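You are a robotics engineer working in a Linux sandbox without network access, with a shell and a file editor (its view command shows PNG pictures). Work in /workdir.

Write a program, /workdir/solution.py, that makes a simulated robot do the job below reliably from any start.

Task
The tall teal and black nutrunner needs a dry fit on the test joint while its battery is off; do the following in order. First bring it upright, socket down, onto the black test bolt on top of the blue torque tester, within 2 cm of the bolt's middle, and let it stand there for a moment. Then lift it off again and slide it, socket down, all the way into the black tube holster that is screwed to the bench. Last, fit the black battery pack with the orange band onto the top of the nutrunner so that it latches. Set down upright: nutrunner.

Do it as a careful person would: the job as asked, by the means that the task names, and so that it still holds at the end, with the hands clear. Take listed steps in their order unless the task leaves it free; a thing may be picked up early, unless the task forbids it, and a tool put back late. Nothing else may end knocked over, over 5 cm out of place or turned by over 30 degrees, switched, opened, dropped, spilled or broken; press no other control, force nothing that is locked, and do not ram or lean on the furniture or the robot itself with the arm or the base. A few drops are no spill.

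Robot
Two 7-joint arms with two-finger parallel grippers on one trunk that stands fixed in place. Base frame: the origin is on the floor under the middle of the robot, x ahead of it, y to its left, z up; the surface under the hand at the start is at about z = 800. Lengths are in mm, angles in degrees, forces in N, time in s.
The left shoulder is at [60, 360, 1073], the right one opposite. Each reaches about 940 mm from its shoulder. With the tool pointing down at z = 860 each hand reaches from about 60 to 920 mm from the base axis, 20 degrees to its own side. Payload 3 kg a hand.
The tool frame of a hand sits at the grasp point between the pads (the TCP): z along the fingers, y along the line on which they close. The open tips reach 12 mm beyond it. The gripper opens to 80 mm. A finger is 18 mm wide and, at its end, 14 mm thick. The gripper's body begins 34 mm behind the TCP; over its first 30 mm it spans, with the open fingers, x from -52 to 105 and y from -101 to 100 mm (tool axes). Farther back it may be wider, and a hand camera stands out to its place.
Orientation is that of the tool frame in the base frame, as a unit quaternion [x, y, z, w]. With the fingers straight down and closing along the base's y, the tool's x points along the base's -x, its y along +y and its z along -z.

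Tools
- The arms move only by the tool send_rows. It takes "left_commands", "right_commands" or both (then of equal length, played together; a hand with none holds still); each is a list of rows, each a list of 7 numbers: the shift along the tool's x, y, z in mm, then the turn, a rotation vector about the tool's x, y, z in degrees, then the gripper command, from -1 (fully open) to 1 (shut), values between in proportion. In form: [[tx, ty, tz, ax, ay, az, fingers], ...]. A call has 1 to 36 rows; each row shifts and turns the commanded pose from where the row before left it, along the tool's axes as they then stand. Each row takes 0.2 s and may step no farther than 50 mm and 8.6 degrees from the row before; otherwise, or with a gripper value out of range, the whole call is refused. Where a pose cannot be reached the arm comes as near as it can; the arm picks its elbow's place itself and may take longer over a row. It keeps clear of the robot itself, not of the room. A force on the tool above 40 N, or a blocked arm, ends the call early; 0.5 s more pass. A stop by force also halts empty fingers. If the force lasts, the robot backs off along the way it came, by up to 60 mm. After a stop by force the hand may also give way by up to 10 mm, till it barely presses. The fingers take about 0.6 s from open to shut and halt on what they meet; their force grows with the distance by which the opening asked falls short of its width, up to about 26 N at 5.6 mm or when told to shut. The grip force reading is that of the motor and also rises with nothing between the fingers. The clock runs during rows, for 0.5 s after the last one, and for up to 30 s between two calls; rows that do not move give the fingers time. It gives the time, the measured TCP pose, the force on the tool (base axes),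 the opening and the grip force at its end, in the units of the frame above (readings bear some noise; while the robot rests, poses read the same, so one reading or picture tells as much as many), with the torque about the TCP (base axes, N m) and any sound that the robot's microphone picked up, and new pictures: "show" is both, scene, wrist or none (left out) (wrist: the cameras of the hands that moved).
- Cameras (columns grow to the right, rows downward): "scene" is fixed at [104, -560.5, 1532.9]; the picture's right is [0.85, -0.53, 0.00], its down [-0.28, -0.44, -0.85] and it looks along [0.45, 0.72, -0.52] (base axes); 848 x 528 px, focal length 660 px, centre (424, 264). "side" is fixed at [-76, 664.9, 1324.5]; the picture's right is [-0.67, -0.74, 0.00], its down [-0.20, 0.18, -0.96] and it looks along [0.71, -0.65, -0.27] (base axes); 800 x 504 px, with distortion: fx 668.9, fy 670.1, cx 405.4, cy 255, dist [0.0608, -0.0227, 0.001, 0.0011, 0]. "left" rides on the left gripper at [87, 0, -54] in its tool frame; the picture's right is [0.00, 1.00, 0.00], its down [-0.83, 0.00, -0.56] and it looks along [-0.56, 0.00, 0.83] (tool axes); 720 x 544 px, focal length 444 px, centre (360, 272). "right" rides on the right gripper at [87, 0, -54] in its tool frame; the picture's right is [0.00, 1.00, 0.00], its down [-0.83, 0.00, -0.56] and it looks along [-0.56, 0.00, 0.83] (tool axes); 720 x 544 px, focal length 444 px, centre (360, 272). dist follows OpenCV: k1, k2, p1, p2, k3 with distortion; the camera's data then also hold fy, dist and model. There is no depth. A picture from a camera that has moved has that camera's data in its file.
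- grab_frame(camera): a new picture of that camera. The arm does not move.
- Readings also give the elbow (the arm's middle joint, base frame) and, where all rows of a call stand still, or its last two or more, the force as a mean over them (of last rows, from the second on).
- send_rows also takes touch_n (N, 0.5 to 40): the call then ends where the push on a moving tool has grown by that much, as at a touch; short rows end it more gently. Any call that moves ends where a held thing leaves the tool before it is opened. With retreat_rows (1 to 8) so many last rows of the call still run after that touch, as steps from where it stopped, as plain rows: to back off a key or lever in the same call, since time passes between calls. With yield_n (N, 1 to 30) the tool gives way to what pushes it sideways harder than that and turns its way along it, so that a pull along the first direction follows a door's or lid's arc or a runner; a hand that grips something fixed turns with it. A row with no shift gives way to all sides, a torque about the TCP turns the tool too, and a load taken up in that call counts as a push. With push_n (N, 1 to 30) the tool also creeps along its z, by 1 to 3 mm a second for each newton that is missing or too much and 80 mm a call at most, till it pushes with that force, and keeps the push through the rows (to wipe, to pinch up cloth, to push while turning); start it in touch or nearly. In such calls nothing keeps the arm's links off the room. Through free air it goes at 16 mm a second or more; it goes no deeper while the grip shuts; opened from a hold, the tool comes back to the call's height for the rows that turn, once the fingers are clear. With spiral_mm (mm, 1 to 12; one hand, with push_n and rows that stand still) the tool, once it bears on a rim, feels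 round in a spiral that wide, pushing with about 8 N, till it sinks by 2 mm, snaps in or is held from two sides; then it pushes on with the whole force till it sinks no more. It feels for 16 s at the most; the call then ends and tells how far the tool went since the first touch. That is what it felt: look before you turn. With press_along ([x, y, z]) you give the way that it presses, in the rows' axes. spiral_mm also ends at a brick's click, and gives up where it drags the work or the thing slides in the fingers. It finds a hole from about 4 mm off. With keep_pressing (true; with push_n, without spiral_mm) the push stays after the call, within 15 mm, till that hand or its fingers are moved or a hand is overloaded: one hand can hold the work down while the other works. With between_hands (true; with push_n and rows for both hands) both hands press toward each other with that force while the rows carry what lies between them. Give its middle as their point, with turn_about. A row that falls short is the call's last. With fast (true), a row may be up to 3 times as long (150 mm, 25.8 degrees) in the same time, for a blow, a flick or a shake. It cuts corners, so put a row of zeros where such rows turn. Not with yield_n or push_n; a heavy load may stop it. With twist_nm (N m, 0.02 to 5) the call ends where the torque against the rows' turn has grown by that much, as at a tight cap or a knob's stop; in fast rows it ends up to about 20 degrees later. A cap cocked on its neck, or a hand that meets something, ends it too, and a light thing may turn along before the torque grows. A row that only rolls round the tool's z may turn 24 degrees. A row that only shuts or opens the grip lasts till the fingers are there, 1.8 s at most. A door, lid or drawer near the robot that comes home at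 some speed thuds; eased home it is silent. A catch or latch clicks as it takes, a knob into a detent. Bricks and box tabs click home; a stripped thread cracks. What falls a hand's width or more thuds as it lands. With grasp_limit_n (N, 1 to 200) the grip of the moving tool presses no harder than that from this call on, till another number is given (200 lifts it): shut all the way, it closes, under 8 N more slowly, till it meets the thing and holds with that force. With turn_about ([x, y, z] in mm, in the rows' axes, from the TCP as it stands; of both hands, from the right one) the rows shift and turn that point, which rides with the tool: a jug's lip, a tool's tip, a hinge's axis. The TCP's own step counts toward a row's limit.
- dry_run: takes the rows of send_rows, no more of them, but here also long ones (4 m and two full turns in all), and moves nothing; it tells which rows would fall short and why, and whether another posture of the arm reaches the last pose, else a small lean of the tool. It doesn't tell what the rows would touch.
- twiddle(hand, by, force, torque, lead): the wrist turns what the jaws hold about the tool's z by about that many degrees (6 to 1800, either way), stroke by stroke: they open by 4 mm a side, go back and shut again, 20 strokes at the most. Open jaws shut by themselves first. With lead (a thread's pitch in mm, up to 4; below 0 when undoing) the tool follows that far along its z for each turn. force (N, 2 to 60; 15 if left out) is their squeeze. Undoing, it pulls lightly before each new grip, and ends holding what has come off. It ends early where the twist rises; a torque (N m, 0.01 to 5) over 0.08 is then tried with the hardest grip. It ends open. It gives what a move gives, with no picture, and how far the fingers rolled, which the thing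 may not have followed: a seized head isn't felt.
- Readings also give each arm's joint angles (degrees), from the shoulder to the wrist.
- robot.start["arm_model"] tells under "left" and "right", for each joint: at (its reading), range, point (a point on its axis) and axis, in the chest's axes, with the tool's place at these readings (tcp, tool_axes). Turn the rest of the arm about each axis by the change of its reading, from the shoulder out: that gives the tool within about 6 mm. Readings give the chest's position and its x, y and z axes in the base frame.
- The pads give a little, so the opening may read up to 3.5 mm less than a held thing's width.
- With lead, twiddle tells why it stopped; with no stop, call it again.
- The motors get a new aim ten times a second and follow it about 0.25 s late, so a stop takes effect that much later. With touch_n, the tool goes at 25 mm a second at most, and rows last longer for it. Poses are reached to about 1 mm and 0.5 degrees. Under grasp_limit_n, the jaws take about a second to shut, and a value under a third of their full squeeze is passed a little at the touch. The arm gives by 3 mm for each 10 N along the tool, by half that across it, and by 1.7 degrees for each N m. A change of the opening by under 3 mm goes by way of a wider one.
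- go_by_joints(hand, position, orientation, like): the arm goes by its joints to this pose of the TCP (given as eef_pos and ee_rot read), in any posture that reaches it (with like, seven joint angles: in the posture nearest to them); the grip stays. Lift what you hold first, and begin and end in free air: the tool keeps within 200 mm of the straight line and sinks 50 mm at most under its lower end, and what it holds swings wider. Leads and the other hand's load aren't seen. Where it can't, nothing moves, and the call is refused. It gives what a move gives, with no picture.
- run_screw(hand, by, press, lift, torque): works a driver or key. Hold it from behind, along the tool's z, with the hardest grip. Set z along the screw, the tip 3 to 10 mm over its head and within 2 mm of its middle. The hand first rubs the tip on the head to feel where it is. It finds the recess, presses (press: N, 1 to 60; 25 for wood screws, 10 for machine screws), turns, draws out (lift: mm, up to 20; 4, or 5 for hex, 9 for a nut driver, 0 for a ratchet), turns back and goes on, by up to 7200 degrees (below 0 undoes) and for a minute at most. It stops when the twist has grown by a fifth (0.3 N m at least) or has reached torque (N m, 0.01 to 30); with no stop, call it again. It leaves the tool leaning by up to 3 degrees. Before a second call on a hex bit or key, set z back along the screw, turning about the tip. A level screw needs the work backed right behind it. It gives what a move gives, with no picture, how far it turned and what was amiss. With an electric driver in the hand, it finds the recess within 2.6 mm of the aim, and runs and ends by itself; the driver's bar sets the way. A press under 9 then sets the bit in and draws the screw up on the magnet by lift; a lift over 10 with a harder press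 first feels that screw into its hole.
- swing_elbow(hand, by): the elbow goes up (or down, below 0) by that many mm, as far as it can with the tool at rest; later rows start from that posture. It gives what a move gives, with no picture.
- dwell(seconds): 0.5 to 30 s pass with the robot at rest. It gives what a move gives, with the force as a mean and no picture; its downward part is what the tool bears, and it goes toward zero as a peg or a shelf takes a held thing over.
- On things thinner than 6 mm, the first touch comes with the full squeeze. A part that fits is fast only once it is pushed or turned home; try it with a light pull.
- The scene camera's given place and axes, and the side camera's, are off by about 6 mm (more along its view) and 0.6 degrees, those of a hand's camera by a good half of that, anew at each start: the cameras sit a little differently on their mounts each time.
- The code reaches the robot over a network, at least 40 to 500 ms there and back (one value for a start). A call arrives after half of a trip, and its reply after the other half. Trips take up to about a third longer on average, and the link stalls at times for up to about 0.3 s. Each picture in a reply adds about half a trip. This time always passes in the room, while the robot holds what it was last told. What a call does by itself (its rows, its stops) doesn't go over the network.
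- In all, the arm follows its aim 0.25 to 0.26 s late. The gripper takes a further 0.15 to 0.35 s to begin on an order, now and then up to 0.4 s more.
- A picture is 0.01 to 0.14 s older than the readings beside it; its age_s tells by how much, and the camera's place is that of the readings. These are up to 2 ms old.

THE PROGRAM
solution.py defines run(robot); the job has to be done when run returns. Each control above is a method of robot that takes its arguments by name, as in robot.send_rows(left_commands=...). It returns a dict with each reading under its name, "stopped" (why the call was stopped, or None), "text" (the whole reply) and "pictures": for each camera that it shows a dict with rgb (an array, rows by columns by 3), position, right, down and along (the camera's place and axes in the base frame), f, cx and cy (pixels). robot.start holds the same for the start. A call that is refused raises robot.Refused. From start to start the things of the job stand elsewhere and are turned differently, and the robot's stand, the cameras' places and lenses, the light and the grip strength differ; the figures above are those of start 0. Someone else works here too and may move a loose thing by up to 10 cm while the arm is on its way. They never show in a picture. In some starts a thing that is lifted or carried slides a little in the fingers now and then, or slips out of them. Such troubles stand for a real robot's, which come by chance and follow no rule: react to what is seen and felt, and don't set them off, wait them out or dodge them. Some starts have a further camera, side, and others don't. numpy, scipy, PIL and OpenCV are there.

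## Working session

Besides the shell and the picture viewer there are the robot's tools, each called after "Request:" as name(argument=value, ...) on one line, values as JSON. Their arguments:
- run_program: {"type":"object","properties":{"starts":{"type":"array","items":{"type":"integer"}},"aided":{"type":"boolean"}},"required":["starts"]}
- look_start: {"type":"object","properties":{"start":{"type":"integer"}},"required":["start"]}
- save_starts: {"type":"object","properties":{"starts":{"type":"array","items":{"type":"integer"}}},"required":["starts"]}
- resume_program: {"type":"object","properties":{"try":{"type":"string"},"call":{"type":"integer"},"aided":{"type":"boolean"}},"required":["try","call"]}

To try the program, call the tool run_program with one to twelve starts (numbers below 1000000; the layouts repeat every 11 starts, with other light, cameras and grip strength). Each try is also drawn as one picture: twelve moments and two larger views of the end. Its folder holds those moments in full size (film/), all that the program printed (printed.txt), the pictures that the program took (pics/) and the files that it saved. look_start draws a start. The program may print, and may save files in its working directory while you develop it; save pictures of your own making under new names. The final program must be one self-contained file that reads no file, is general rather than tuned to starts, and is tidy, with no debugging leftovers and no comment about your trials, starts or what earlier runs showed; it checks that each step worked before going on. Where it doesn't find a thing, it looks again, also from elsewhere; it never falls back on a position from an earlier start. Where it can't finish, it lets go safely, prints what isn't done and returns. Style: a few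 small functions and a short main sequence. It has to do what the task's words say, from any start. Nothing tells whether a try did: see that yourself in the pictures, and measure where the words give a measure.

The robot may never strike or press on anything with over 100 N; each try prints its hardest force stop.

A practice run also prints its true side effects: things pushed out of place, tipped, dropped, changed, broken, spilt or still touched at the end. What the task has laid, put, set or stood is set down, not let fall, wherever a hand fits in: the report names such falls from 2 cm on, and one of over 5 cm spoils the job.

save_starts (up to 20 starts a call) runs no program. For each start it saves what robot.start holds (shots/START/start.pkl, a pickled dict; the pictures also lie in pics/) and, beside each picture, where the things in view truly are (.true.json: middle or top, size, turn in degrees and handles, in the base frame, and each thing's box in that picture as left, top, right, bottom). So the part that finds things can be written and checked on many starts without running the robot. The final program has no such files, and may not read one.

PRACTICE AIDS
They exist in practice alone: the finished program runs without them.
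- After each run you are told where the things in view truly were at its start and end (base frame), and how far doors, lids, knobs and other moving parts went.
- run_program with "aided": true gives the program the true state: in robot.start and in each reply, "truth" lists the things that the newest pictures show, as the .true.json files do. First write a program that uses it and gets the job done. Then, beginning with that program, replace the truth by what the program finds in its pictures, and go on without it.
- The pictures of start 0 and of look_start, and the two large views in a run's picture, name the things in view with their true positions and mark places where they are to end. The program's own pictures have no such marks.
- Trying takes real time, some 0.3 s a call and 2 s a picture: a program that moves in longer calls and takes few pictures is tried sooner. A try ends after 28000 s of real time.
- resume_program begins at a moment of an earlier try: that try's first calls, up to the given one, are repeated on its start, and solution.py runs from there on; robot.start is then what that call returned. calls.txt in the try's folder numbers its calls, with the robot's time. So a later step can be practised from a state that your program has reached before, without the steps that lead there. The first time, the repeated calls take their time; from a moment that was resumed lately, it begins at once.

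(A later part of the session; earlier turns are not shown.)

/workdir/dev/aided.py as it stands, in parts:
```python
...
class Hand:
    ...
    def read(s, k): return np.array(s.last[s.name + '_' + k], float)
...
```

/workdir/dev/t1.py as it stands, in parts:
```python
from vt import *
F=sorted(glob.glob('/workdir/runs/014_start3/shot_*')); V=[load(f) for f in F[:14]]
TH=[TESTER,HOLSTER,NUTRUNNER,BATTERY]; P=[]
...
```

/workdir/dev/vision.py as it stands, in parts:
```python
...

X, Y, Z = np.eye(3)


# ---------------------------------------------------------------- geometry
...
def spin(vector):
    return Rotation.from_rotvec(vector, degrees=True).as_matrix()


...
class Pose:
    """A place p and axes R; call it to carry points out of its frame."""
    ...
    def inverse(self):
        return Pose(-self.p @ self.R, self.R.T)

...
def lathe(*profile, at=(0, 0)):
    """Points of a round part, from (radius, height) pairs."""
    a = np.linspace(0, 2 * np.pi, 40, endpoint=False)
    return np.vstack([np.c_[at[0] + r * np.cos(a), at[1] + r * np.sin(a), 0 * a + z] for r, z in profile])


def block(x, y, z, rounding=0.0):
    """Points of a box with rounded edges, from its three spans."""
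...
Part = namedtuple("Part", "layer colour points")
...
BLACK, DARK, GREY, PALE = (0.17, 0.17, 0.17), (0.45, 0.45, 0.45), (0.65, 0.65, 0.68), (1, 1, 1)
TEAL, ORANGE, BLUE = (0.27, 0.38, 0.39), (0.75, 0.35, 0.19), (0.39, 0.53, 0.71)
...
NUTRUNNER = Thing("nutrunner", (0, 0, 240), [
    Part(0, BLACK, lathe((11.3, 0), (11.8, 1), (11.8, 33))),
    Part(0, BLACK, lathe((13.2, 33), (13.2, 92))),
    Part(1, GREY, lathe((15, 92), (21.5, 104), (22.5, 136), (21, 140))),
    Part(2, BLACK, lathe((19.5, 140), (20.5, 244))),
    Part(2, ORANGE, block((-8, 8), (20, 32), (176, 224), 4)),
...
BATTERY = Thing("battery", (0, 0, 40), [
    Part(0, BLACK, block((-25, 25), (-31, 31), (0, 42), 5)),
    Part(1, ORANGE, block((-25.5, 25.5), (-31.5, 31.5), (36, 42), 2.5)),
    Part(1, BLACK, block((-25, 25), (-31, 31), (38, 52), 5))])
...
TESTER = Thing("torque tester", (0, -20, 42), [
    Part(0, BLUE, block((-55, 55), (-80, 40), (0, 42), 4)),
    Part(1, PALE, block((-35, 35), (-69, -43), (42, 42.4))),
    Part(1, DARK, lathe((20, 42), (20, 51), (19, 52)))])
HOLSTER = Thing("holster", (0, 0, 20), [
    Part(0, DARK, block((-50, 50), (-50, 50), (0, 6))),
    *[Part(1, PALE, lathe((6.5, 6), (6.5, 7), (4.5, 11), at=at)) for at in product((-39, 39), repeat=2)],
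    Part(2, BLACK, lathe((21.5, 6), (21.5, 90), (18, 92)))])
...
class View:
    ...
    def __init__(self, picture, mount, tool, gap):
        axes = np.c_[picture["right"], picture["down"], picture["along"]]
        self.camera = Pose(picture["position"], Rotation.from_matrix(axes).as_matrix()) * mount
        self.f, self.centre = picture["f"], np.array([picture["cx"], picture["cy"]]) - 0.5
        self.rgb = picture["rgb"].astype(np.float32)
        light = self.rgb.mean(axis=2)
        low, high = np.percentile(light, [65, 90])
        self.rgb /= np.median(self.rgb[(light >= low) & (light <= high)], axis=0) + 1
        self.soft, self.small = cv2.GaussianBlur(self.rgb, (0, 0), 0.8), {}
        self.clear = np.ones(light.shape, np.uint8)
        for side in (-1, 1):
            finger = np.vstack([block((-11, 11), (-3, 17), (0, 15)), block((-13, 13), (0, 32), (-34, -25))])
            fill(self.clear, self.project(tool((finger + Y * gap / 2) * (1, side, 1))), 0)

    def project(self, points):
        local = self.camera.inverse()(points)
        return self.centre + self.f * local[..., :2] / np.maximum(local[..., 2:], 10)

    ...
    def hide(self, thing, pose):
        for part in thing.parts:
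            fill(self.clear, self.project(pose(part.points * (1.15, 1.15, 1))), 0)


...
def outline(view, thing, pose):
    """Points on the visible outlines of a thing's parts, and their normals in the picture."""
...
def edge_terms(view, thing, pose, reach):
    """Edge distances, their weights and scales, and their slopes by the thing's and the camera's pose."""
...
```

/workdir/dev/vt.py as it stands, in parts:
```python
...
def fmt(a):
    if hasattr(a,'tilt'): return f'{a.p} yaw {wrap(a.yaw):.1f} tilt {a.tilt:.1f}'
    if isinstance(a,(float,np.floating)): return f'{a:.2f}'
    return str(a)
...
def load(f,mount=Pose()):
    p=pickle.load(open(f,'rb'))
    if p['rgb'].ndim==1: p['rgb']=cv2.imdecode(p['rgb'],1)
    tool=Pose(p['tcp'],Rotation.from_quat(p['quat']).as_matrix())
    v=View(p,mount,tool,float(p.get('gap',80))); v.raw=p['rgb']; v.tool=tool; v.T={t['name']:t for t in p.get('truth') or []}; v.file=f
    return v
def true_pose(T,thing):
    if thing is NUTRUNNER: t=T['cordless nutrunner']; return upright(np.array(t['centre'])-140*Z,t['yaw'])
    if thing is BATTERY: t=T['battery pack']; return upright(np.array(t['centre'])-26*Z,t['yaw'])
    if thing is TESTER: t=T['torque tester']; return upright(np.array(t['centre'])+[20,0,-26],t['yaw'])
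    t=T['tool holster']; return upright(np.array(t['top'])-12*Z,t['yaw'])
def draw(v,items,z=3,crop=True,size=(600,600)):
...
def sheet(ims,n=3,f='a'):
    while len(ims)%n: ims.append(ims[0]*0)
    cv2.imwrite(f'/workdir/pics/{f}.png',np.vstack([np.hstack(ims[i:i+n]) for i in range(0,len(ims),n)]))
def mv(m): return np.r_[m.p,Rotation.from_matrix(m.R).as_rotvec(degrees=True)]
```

View /workdir/pics/a.png

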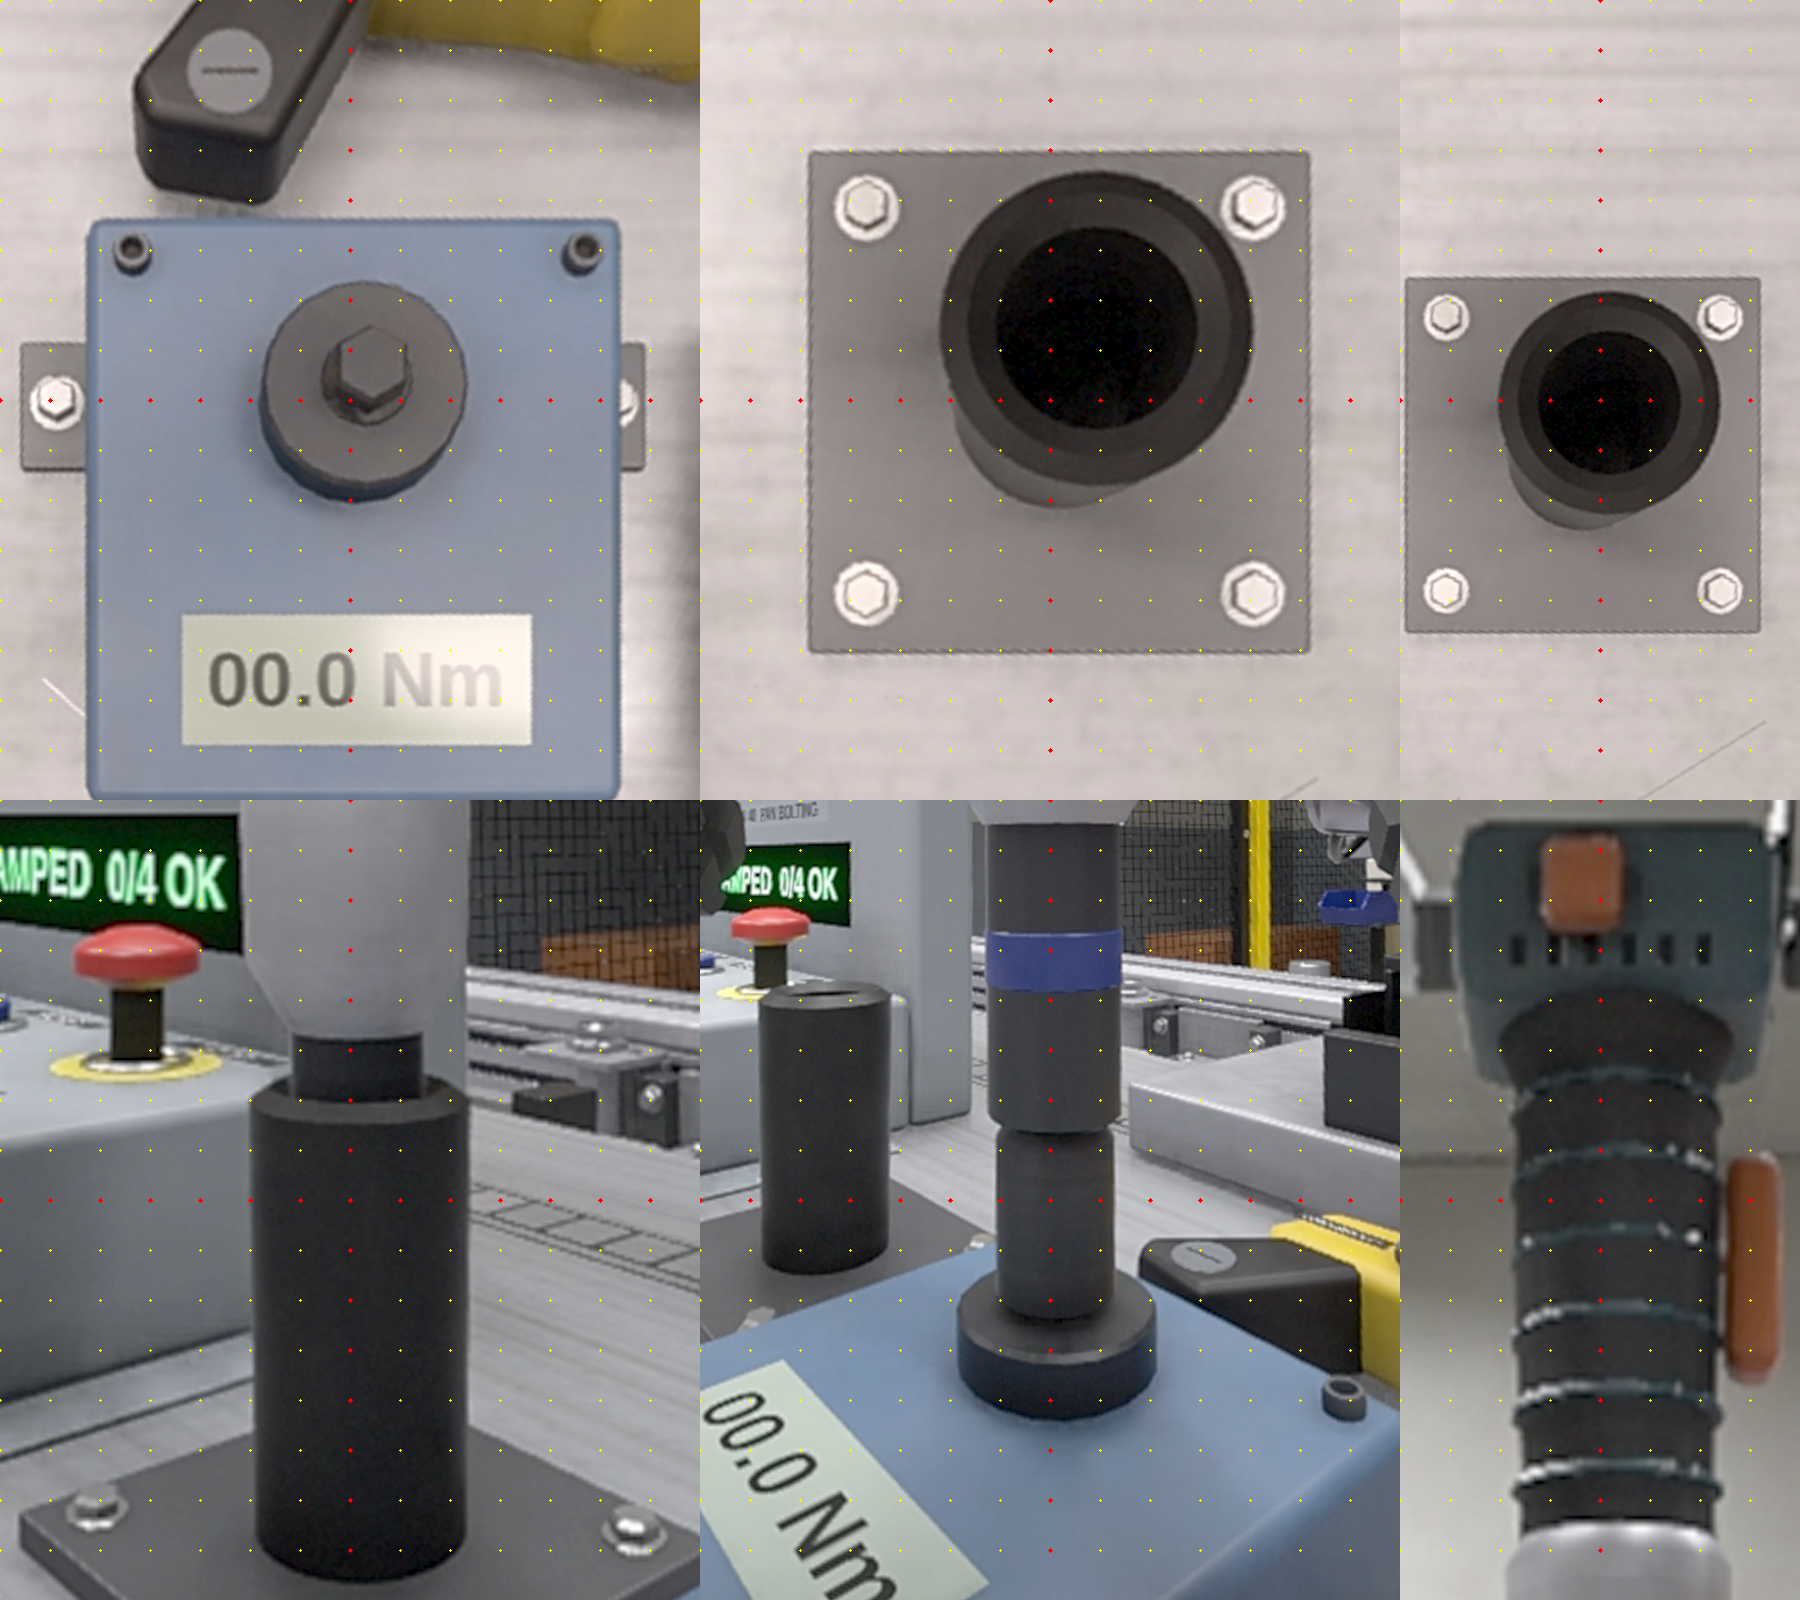

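```bash
cd /workdir/dev && python3 - <<'EOF'
s=open('vision.py').read()
s=s.replace('self.camera = Pose(picture["position"], Rotation','self.camera = Pose(tool(CAMERA_AT), Rotation')
s=s.replace("X, Y, Z = np.eye(3)\n","X, Y, Z = np.eye(3)\nCAMERA_AT = (87, 0, -54)\n")
open('vision.py','w').write(s)
EOF
cat > dims.py <<'EOF'
from vt import *
D=dict(sr=11.8,sz=0,hr=13.2,c0=15,c1r=21.5,c1z=104,c2r=22.5,c2z=134,g0r=19.5,g0z=138,g1r=20.5,tx=8,ty=32,tz0=176,tz1=224,hx=25,hy=31,hz0=244,hrr=6,px=17,py0=34,py1=37,pz0=273,pz1=289,wx=33,wy0=-12.5,wy1=.5,wz0=255,wz1=269,
 bx=25,by=31,br=5,ox=25.5,oy=31.5,oz0=36,oz1=42,orr=2.5,
 Tx=53,Ty0=-80,Ty1=37,Tz=42,Tr=4,Lx=35,Ly0=-69,Ly1=-43,Dr=20,Dz=52,Hx=50,Hz=6,Wr=6.5,Wa=39,Wz=11,Ur=21.5,Uz=90)
def build(d):
    g=type('o',(),d)
    return [NUTRUNNER._replace(parts=[
    Part(0, BLACK, lathe((g.sr, g.sz), (g.sr, 33))),
    Part(0, BLACK, lathe((g.hr, 33), (g.hr, 92))),
    Part(1, GREY, lathe((g.c0, 92), (g.c1r, g.c1z), (g.c2r, g.c2z))),
    Part(2, BLACK, lathe((g.g0r, g.g0z), (g.g1r, 244))),
    Part(2, ORANGE, block((-g.tx, g.tx), (20, g.ty), (g.tz0, g.tz1), 4)),
    Part(3, TEAL, block((-g.hx, g.hx), (-g.hy, g.hy), (g.hz0, 280), g.hrr)),
    Part(3, TEAL, block((-g.px, g.px), (g.py0, g.py1), (g.pz0, g.pz1))),
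    Part(3, ORANGE, block((25, g.wx), (g.wy0, g.wy1), (g.wz0, g.wz1), 2))]),
    BATTERY._replace(parts=[
    Part(0, BLACK, block((-g.bx, g.bx), (-g.by, g.by), (0, 42), g.br)),
    Part(1, ORANGE, block((-g.ox, g.ox), (-g.oy, g.oy), (g.oz0, g.oz1), 2.4)),
    Part(2, BLACK, np.maximum(block((-g.bx, g.bx), (-g.by, g.by), (20, 52), g.br),(-99,-99,g.oz1)))]),
    TESTER._replace(parts=[
    Part(0, BLUE, block((-g.Tx, g.Tx), (g.Ty0, g.Ty1), (0, g.Tz), g.Tr)),
    Part(1, PALE, block((-g.Lx, g.Lx), (g.Ly0, g.Ly1), (g.Tz, g.Tz+.4))),
    Part(1, DARK, lathe((g.Dr, g.Tz), (g.Dr, g.Dz-1), (g.Dr-1, g.Dz)))]),
    HOLSTER._replace(parts=[
    Part(0, DARK, block((-g.Hx, g.Hx), (-g.Hx, g.Hx), (0, g.Hz))),
    *[Part(1, PALE, lathe((g.Wr, g.Hz), (g.Wr, g.Hz+1), (4.5, g.Wz), at=at)) for at in product((-g.Wa, g.Wa), repeat=2)],
    Part(2, BLACK, lathe((g.Ur, g.Hz), (g.Ur, g.Uz)))])]
R='/workdir/runs/'
G=[[R+f'003_start0/shot_{t}.pkl' for t in ['top90','top60','topb','side','up','hol','hol2','tes']]+[R+f'004_start0/shot_{t}.pkl' for t in ['above','down']],
   [R+f'003_start0/shot_{t}.pkl' for t in ['b90','b40','b40s','b40t','side2']],
   sorted(glob.glob(R+'014_start3/shot_*'))[:7]]
G=[[load(f) for f in g] for g in G]
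extra=load(R+'010_start0/shot_bat.pkl'); extra.only=1; G[0].append(extra)
TH0=[NUTRUNNER,BATTERY,TESTER,HOLSTER]; PO=[]
for g in G:
    T={}
    for v in g: T={**v.T,**T}
    PO.append([true_pose(T,t) for t in TH0])
keys=list(D); D0=dict(D); nk=len(keys); M=[Pose() for g in G]
for reach in (6,4,2.5,2,1.5,1.2,1,1):
    TH=build(D); PERT=[build({**D,k:D[k]+.1}) for k in keys]
    nv=sum(map(len,G)); N=nk+12*len(G)+6*nv; rows=[]; iv=0
    for gi,g in enumerate(G):
        for v in g:
            keep=v.clear.copy()
            for ti,th in enumerate(TH):
                if getattr(v,'only',ti)!=ti: continue
                if ti==1 and not hasattr(v,'only') and v.camera.inverse()(PO[gi][0]([0,0,280]))[2]>30: v.hide(TH[0],PO[gi][0])
                po=PO[gi][ti]
                if v.camera.inverse()(po(th.anchor))[2]<50: continue
                t=edge_terms(v,th,po,reach)
                if not len(t): continue
                P,n=outline(v,th,po); px=v.project(P); J=np.zeros((len(t),N))
                sup=np.array([(n@v.project(po(p.points)).T).max(1) for p in th.parts]); own=abs(sup-(n*px).sum(1)).argmin(0)
                for ki in range(nk):
                    for pi,p in enumerate(PERT[ki][ti].parts):
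                        if p.points.shape==th.parts[pi].points.shape and np.allclose(p.points,th.parts[pi].points): continue
                        s=own==pi; J[s,ki]=((n[s]@v.project(po(p.points)).T).max(1)-sup[pi,s])/.1
                J[:,nk+12*gi:nk+12*gi+6]=t[:,9:]
                if ti==0: J[:,nk+12*gi+6:nk+12*gi+12]=t[:,3:9]
                J[:,nk+12*len(G)+6*iv:][:,:6]=t[:,9:]
                rows.append(np.c_[t[:,:3],J])
            v.clear=keep; iv+=1
    rows=np.vstack(rows); miss,clear,width=rows[:,:3].T
    sl=np.r_[np.full(nk,2.),np.tile([3,3,3,.4,.4,.4,.3,.3,.001,.001,.001,.3],len(G)),np.tile([.1,.1,.1,.02,.02,.02],nv)]
    S=rows[:,3:]*sl; st=np.zeros(N); moved=np.r_[[(D[k]-D0[k])/2 for k in keys],np.zeros(N-nk)]
    for sc in (1,.6,.4,.3):
        W=S.T*clear/(1+((miss-S@st)/(sc*width))**2)/width**2*4
        st=np.linalg.solve(W@S+np.eye(N),W@miss-moved)
    st*=sl
    for k,d in zip(keys,st): D[k]+=d
    iv=0
    for gi,g in enumerate(G):
        d=st[nk+12*gi:]; c=Pose(d[:3],spin(d[3:6])); M[gi]=M[gi]*c
        PO[gi][0]=Pose(PO[gi][0].p+d[6:9],spin(d[9:12])@PO[gi][0].R)
        for v in g:
            e=st[nk+12*len(G)+6*iv:]; v.camera=v.camera*c*Pose(e[:3],spin(e[3:6])); iv+=1
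print({k:round(float(x),1) for k,x in D.items()})
for m,p in zip(M,PO): print(mv(m),fmt(p[0]))
TH=build(D)
sheet([draw(G[g][v],[(TH[t],PO[g][t])],size=(500,500)) for g,v,t in [(0,2,0),(0,9,0),(2,5,0),(1,3,1),(0,7,2),(2,3,3)]])
EOF
python3 dims.py
```

```text
{'sr': 11.6, 'sz': -0.0, 'hr': 13.1, 'c0': 14.2, 'c1r': 21.7, 'c1z': 104.0, 'c2r': 22.9, 'c2z': 138.9, 'g0r': 19.9, 'g0z': 145.4, 'g1r': 23.1, 'tx': 7.7, 'ty': 32.2, 'tz0': 178.4, 'tz1': 221.9, 'hx': 24.9, 'hy': 30.8, 'hz0': 244.4, 'hrr': 7.5, 'px': 16.7, 'py0': 32.5, 'py1': 34.3, 'pz0': 271.8, 'pz1': 289.3, 'wx': 33.5, 'wy0': -12.9, 'wy1': 1.0, 'wz0': 254.6, 'wz1': 268.2, 'bx': 24.7, 'by': 30.7, 'br': 6.1, 'ox': 25.3, 'oy': 31.2, 'oz0': 36.7, 'oz1': 42.3, 'orr': 2.5, 'Tx': 54.8, 'Ty0': -80.0, 'Ty1': 39.7, 'Tz': 40.1, 'Tr': 4.3, 'Lx': 35.0, 'Ly0': -68.2, 'Ly1': -42.1, 'Dr': 19.6, 'Dz': 52.2, 'Hx': 49.8, 'Hz': 7.5, 'Wr': 6.2, 'Wa': 38.1, 'Wz': 11.1, 'Ur': 21.4, 'Uz': 93.7}
[ 0.64  0.94  3.05 -0.29  0.06 -0.52] [418.   139.84 800.  ] yaw -103.4 tilt 0.0
[ 0.32  1.1   1.72 -0.36  0.44  0.05] [417.8  140.01 800.  ] yaw -103.4 tilt 0.0
[0.23 1.9  1.04 0.2  0.   0.19] [488.83  29.97 800.  ] yaw 113.3 tilt 0.0
```

```bash
cd /workdir; ls; ls dev runs; cat dev/vision.py
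```

```text
__pycache__
dev
pics
runs
shots
solution.py
start0
dev:
aided.py
base.py
cal_test.py
dims.py
e1.py
e2.py
e3.py
e4.py
e5.py
e6.py
e7.py
e8.py
mont.py
ortho.py
t1.py
vision.py
vt.py

runs:
002_start0
003_start0
004_start0
005_start0
006_start0
007_start0
008_start0
009_start0
010_start0
011_start0
012_start0
013_start1
013_start2
013_start3
013_start4
014_start3
"""Dry-fit the nutrunner on the test bolt, holster it and latch its battery on.

The left arm does the job. Things are found by fitting outline models to the
pictures of its hand camera. Lengths are in mm, angles in degrees, forces in N.
"""
from collections import namedtuple
from itertools import product

import cv2
import numpy as np
from scipy.spatial.transform import Rotation

X, Y, Z = np.eye(3)
CAMERA_AT = (87, 0, -54)


# ---------------------------------------------------------------- geometry

def turn(axes, *angles):
    return Rotation.from_euler(axes, np.squeeze(angles), degrees=True).as_matrix()


def spin(vector):
    return Rotation.from_rotvec(vector, degrees=True).as_matrix()


def wrap(angle, middle=0.0, span=360.0):
    return (angle - middle + span / 2) % span - span / 2 + middle


def bearing(vector):
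    return np.degrees(np.arctan2(vector[1], vector[0]))


class Pose:
    """A place p and axes R; call it to carry points out of its frame."""

    def __init__(self, p=(0, 0, 0), R=np.eye(3)):
        self.p, self.R = np.array(p, float), R

    def __call__(self, points):
        return np.asarray(points) @ self.R.T + self.p

    def __mul__(self, other):
        return Pose(self(other.p), self.R @ other.R)

    def __add__(self, shift):
        return Pose(self.p + shift, self.R)

    def inverse(self):
        return Pose(-self.p @ self.R, self.R.T)

    @property
    def yaw(self):
        return bearing(self.R[:, 1]) - 90

    @property
    def tilt(self):
        return np.degrees(np.arccos(np.clip(self.R[2, 2], -1, 1)))


def upright(p, yaw):
    return Pose(p, turn("Z", yaw))


# ---------------------------------------------------------------- shapes

def lathe(*profile, at=(0, 0)):
    """Points of a round part, from (radius, height) pairs."""
    a = np.linspace(0, 2 * np.pi, 40, endpoint=False)
    return np.vstack([np.c_[at[0] + r * np.cos(a), at[1] + r * np.sin(a), 0 * a + z] for r, z in profile])


def block(x, y, z, rounding=0.0):
    """Points of a box with rounded edges, from its three spans."""
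    ball = np.array([d for d in product((-1, -0.4, 0, 0.4, 1), repeat=3) if max(map(abs, d)) == 1])
    ball = rounding * ball / np.linalg.norm(ball, axis=1, keepdims=True)
    middle, half = np.mean([x, y, z], axis=1), np.ptp([x, y, z], axis=1) / 2 - rounding
    corners = [middle + half * s + ball[(ball * s >= 0).all(axis=1)] for s in product((-1, 1), repeat=3)]
    return np.unique(np.vstack(corners), axis=0)


# A thing is a set of convex parts round the middle of its foot; a part hides those of
# its own and of lower layers. Colours are relative to the bench top.
Part = namedtuple("Part", "layer colour points")
Thing = namedtuple("Thing", "name anchor parts")
BLACK, DARK, GREY, PALE = (0.17, 0.17, 0.17), (0.45, 0.45, 0.45), (0.65, 0.65, 0.68), (1, 1, 1)
TEAL, ORANGE, BLUE = (0.27, 0.38, 0.39), (0.75, 0.35, 0.19), (0.39, 0.53, 0.71)

# The contact plate and the trigger are on the +y side, the direction switch on the +x side.
NUTRUNNER = Thing("nutrunner", (0, 0, 240), [
    Part(0, BLACK, lathe((11.3, 0), (11.8, 1), (11.8, 33))),
    Part(0, BLACK, lathe((13.2, 33), (13.2, 92))),
    Part(1, GREY, lathe((15, 92), (21.5, 104), (22.5, 136), (21, 140))),
    Part(2, BLACK, lathe((19.5, 140), (20.5, 244))),
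    Part(2, ORANGE, block((-8, 8), (20, 32), (176, 224), 4)),
    Part(3, TEAL, block((-25, 25), (-31, 31), (244, 280), 6)),
    Part(3, TEAL, block((-17, 17), (34, 37), (273, 289))),
    Part(3, ORANGE, block((25, 33), (-12.5, 0.5), (255, 269), 2))])
# The battery's contacts are on its +y end.
BATTERY = Thing("battery", (0, 0, 40), [
    Part(0, BLACK, block((-25, 25), (-31, 31), (0, 42), 5)),
    Part(1, ORANGE, block((-25.5, 25.5), (-31.5, 31.5), (36, 42), 2.5)),
    Part(1, BLACK, block((-25, 25), (-31, 31), (38, 52), 5))])
# The tester's frame lies under its test bolt.
TESTER = Thing("torque tester", (0, -20, 42), [
    Part(0, BLUE, block((-55, 55), (-80, 40), (0, 42), 4)),
    Part(1, PALE, block((-35, 35), (-69, -43), (42, 42.4))),
    Part(1, DARK, lathe((20, 42), (20, 51), (19, 52)))])
HOLSTER = Thing("holster", (0, 0, 20), [
    Part(0, DARK, block((-50, 50), (-50, 50), (0, 6))),
    *[Part(1, PALE, lathe((6.5, 6), (6.5, 7), (4.5, 11), at=at)) for at in product((-39, 39), repeat=2)],
    Part(2, BLACK, lathe((21.5, 6), (21.5, 90), (18, 92)))])


# ---------------------------------------------------------------- vision

def features(rgb):
    """Lightness and two hues of colours that are relative to the bench top."""
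    r, g, b = np.moveaxis(np.asarray(rgb, np.float32), -1, 0)
    light = (r + g + b) / 3
    return np.stack([np.minimum(light, 0.85), 1.2 * (r - g) / (light + 0.15), 1.2 * (b - g) / (light + 0.15)], -1)


def fill(image, pixels, value):
    cv2.fillConvexPoly(image, cv2.convexHull(np.round(8 * pixels).astype(np.int32)), value, shift=3)


class View:
    """A picture of the hand camera, with the camera's corrected pose."""

    def __init__(self, picture, mount, tool, gap):
        axes = np.c_[picture["right"], picture["down"], picture["along"]]
        self.camera = Pose(tool(CAMERA_AT), Rotation.from_matrix(axes).as_matrix()) * mount
        self.f, self.centre = picture["f"], np.array([picture["cx"], picture["cy"]]) - 0.5
        self.rgb = picture["rgb"].astype(np.float32)
        light = self.rgb.mean(axis=2)
        low, high = np.percentile(light, [65, 90])
        self.rgb /= np.median(self.rgb[(light >= low) & (light <= high)], axis=0) + 1
        self.soft, self.small = cv2.GaussianBlur(self.rgb, (0, 0), 0.8), {}
        self.clear = np.ones(light.shape, np.uint8)
        for side in (-1, 1):
            finger = np.vstack([block((-11, 11), (-3, 17), (0, 15)), block((-13, 13), (0, 32), (-34, -25))])
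            fill(self.clear, self.project(tool((finger + Y * gap / 2) * (1, side, 1))), 0)

    def project(self, points):
        local = self.camera.inverse()(points)
        return self.centre + self.f * local[..., :2] / np.maximum(local[..., 2:], 10)

    def onto(self, pixel, z):
        """The point at height z that a pixel shows."""
        ray = self.camera.R @ np.r_[(pixel - self.centre) / self.f, 1]
        return self.camera.p + ray * (z - self.camera.p[2]) / min(ray[2], -0.05)

    def hide(self, thing, pose):
        for part in thing.parts:
            fill(self.clear, self.project(pose(part.points * (1.15, 1.15, 1))), 0)


def sample(image, pixels):
    return cv2.remap(image, pixels.astype(np.float32), None, cv2.INTER_LINEAR)


def outline(view, thing, pose):
    """Points on the visible outlines of a thing's parts, and their normals in the picture."""
    rims = []
    for part in thing.parts:
        points = pose(part.points)
        pixels = view.project(points)
        ring = cv2.convexHull(pixels.astype(np.float32), returnPoints=False)[:, 0]
        ring = np.r_[ring, ring[0]]
        sides = np.diff(pixels[ring], axis=0)
        lengths = np.linalg.norm(sides, axis=1) + 1e-9
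        normals = sides[:, ::-1] * (1, -1) / lengths[:, None]
        rims.append((part, points[ring], lengths, normals, (normals * pixels[ring[:-1]]).sum(axis=1)))
    found = []
    for part, corners, lengths, normals, _ in rims:
        marks = np.r_[0, np.cumsum(lengths)]
        steps = np.linspace(0, marks[-1], int(np.clip(marks[-1] / 3, 8, 160)), endpoint=False)
        points = np.stack([np.interp(steps, marks, c) for c in corners.T], axis=1)
        pixels = view.project(points)
        seen = sample(view.clear, pixels[None])[0] > 0
        for other, _, _, walls, offsets in rims:
            if other is not part and other.layer >= part.layer:
                seen &= (pixels @ walls.T - offsets).max(axis=1) > 1
        found.append(np.c_[points, normals[np.searchsorted(marks, steps, "right") - 1]][seen])
    return np.hsplit(np.vstack(found), [3])


def edges(view, points, normals, reach):
    """For outline points, the distance in pixels to an edge within about reach mm, and how clear it is."""
    width = np.clip(reach * view.f / np.linalg.norm(points - view.camera.p, axis=1), 2, 30)[:, None]
    steps = np.arange(-2 * np.ceil(width.max()), 2 * np.ceil(width.max()) + 0.1, 0.5)
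    pixels = view.project(points)[:, None] + steps[:, None] * normals[:, None]
    along = normals[:, None, ::-1] * (1, -1)
    colours = sum(sample(view.soft, pixels + k * along) for k in (-1.5, 0, 1.5)) / 3
    slope = np.linalg.norm(np.gradient(colours, 0.5, axis=1), axis=2)
    contrast = slope / (colours.mean(axis=2) + 0.15) * cv2.erode(sample(view.clear, pixels), np.ones((1, 7)))
    peak = (slope > np.roll(slope, 1, axis=1)) & (slope >= np.roll(slope, -1, axis=1))
    merit = peak * np.minimum(contrast, 0.6) * np.exp(-(steps / width) ** 2)
    row, best = np.arange(len(points)), merit[:, 1:-1].argmax(axis=1) + 1
    before, at, after = (slope[row, best + k] for k in (-1, 0, 1))
    fine = np.clip(0.25 * (after - before) / np.maximum(2 * at - before - after, 1e-6), -0.25, 0.25)
    return steps[best] + fine, np.clip(contrast[row, best] / 0.15 - 0.25, 0, 1), width[:, 0]


def edge_terms(view, thing, pose, reach):
    """Edge distances, their weights and scales, and their slopes by the thing's and the camera's pose."""
    points, normals = outline(view, thing, pose)
    if not len(points):
        return np.zeros((0, 15))
    local = view.camera.inverse()(points)
    slope = np.c_[normals, -(normals * local[:, :2]).sum(axis=1) / local[:, 2]] * view.f / local[:, 2:]
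    outer = slope @ view.camera.R.T
    return np.c_[np.transpose(edges(view, points, normals, reach)),
                 outer, np.radians(np.cross(points - pose(thing.anchor), outer)),
                 -slope, -np.radians(np.cross(local, slope))]


def fit(views, things, poses, slack, mount_slack=np.zeros(6), reaches=(6, 4, 2.5, 1.5, 1, 0.7)):
    """Fit the things' outlines to the views. Slack is how far each may shift and turn.

    Returns their poses and the correction of the camera's mount, which the views take on.
    """
    poses, mount = list(poses), Pose()
    slack = np.r_[np.tile(slack, len(things)), mount_slack]
    moved = np.zeros(len(slack))
    for reach in reaches:
        rows = []
        for view, (k, thing) in product(views, enumerate(things)):
            terms = edge_terms(view, thing, poses[k], reach)
            rows.append(np.c_[terms[:, :3], np.kron(np.eye(len(things))[k], terms[:, 3:9]), terms[:, 9:]])
        rows = np.vstack(rows)
        (miss, clear, width), slopes, step = rows[:, :3].T, rows[:, 3:] * slack, 0 * moved
        for scale in (1, 0.6, 0.4, 0.3):
            weighted = slopes.T * clear / (1 + ((miss - slopes @ step) / (scale * width)) ** 2) / width ** 2
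            step = np.linalg.solve(weighted @ slopes + np.eye(len(slack)), weighted @ miss - moved)
        moved += step
        *changes, camera = [Pose(d[:3], spin(d[3:])) for d in (step * slack).reshape(-1, 6)]
        for k, change in enumerate(changes):
            pivot = poses[k](things[k].anchor)
            poses[k] = change * (poses[k] + -pivot) + pivot
        mount = mount * camera
        for view in views:
            view.camera = view.camera * camera
    return poses, mount


def support(view, thing, pose):
    """The share of a thing's visible outline that lies on edges of the picture."""
    miss, clear, width = edge_terms(view, thing, pose, 1)[:, :3].T
    return (np.sqrt(clear) * (abs(miss) < 0.5 * width)).sum() / max(len(miss), 45)


def match(view, thing, pose, radius):
    """Slide a drawing of the thing over the picture, up to radius pixels; the likeness and the best pose."""
    anchor = pose(thing.anchor)
    zoom = 1 / np.clip(np.round(3 * view.f / np.linalg.norm(anchor - view.camera.p)), 2, 8)
    shapes = [(view.project(pose(part.points)) + 0.5) * zoom - 0.5 for part in thing.parts]
    if zoom not in view.small:
        full = features(np.where(view.clear[..., None], view.rgb, DARK))
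        view.small[zoom] = cv2.resize(full, None, fx=zoom, fy=zoom, interpolation=cv2.INTER_AREA)
    corner = np.floor(np.vstack(shapes).min(axis=0)).clip(-60, 400) - 5
    size = (np.vstack(shapes).max(axis=0) - corner + 6).clip(12, 300).astype(int)
    drawing, inside = np.tile(features(PALE), (size[1], size[0], 1)), np.zeros(size[::-1], np.float32)
    for part, shape in zip(thing.parts, shapes):
        fill(drawing, shape - corner, features(part.colour).tolist())
        fill(inside, shape - corner, 1)
    weight = np.repeat(cv2.dilate(inside, np.ones((7, 7)))[..., None], 3, axis=2)
    margin = int(radius * zoom) + 1
    patch = cv2.warpAffine(view.small[zoom], np.c_[np.eye(2), margin - corner], tuple(size + 2 * margin),
                           borderValue=features(DARK).tolist())
    misfit, _, place, _ = cv2.minMaxLoc(cv2.matchTemplate(patch, drawing, cv2.TM_SQDIFF, mask=weight))
    blank = (weight * (drawing - features(PALE)) ** 2).sum()
    pixel = view.project(anchor) + (np.array(place) - margin) / zoom
    return 1 - (misfit + 1) / (blank + 1), pose + (view.onto(pixel, anchor[2]) - anchor)


ON_BENCH = np.array([20, 20, 0.3, 0.05, 0.05, 20])


def refine(view, thing, guesses, radius, slack=ON_BENCH):
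    """The best fit of a thing near any of the guessed poses, or None if none is convincing."""
    ranked = sorted((match(view, thing, g, radius) for g in guesses), key=lambda m: -m[0])
    scored = []
    for _, pose in ranked[:8]:
        (pose,), _ = fit([view], [thing], [match(view, thing, pose, 15)[1]], slack)
        scored.append((support(view, thing, pose), match(view, thing, pose, 0)[0], pose))
    share, likeness, pose = max(scored, key=lambda s: s[0] + s[1], default=(0, 0, None))
    DEBUG('refine', thing.name, share, likeness, pose)
    return pose if share > 0.6 and likeness > 0.6 else None


def search(view, thing, postures, slack=ON_BENCH):
    """Look all over a picture for a thing in any of the postures."""
    guesses = []
    for pixel, posture in product(product(range(45, 720, 90), range(45, 544, 90)), postures):
        anchor = posture(thing.anchor)
        place = view.onto(pixel, anchor[2])
        if 150 < place[0] < 950 and abs(place[1]) < 750:
            guesses.append(posture + (place - anchor))
    return refine(view, thing, guesses, 48, slack)
```

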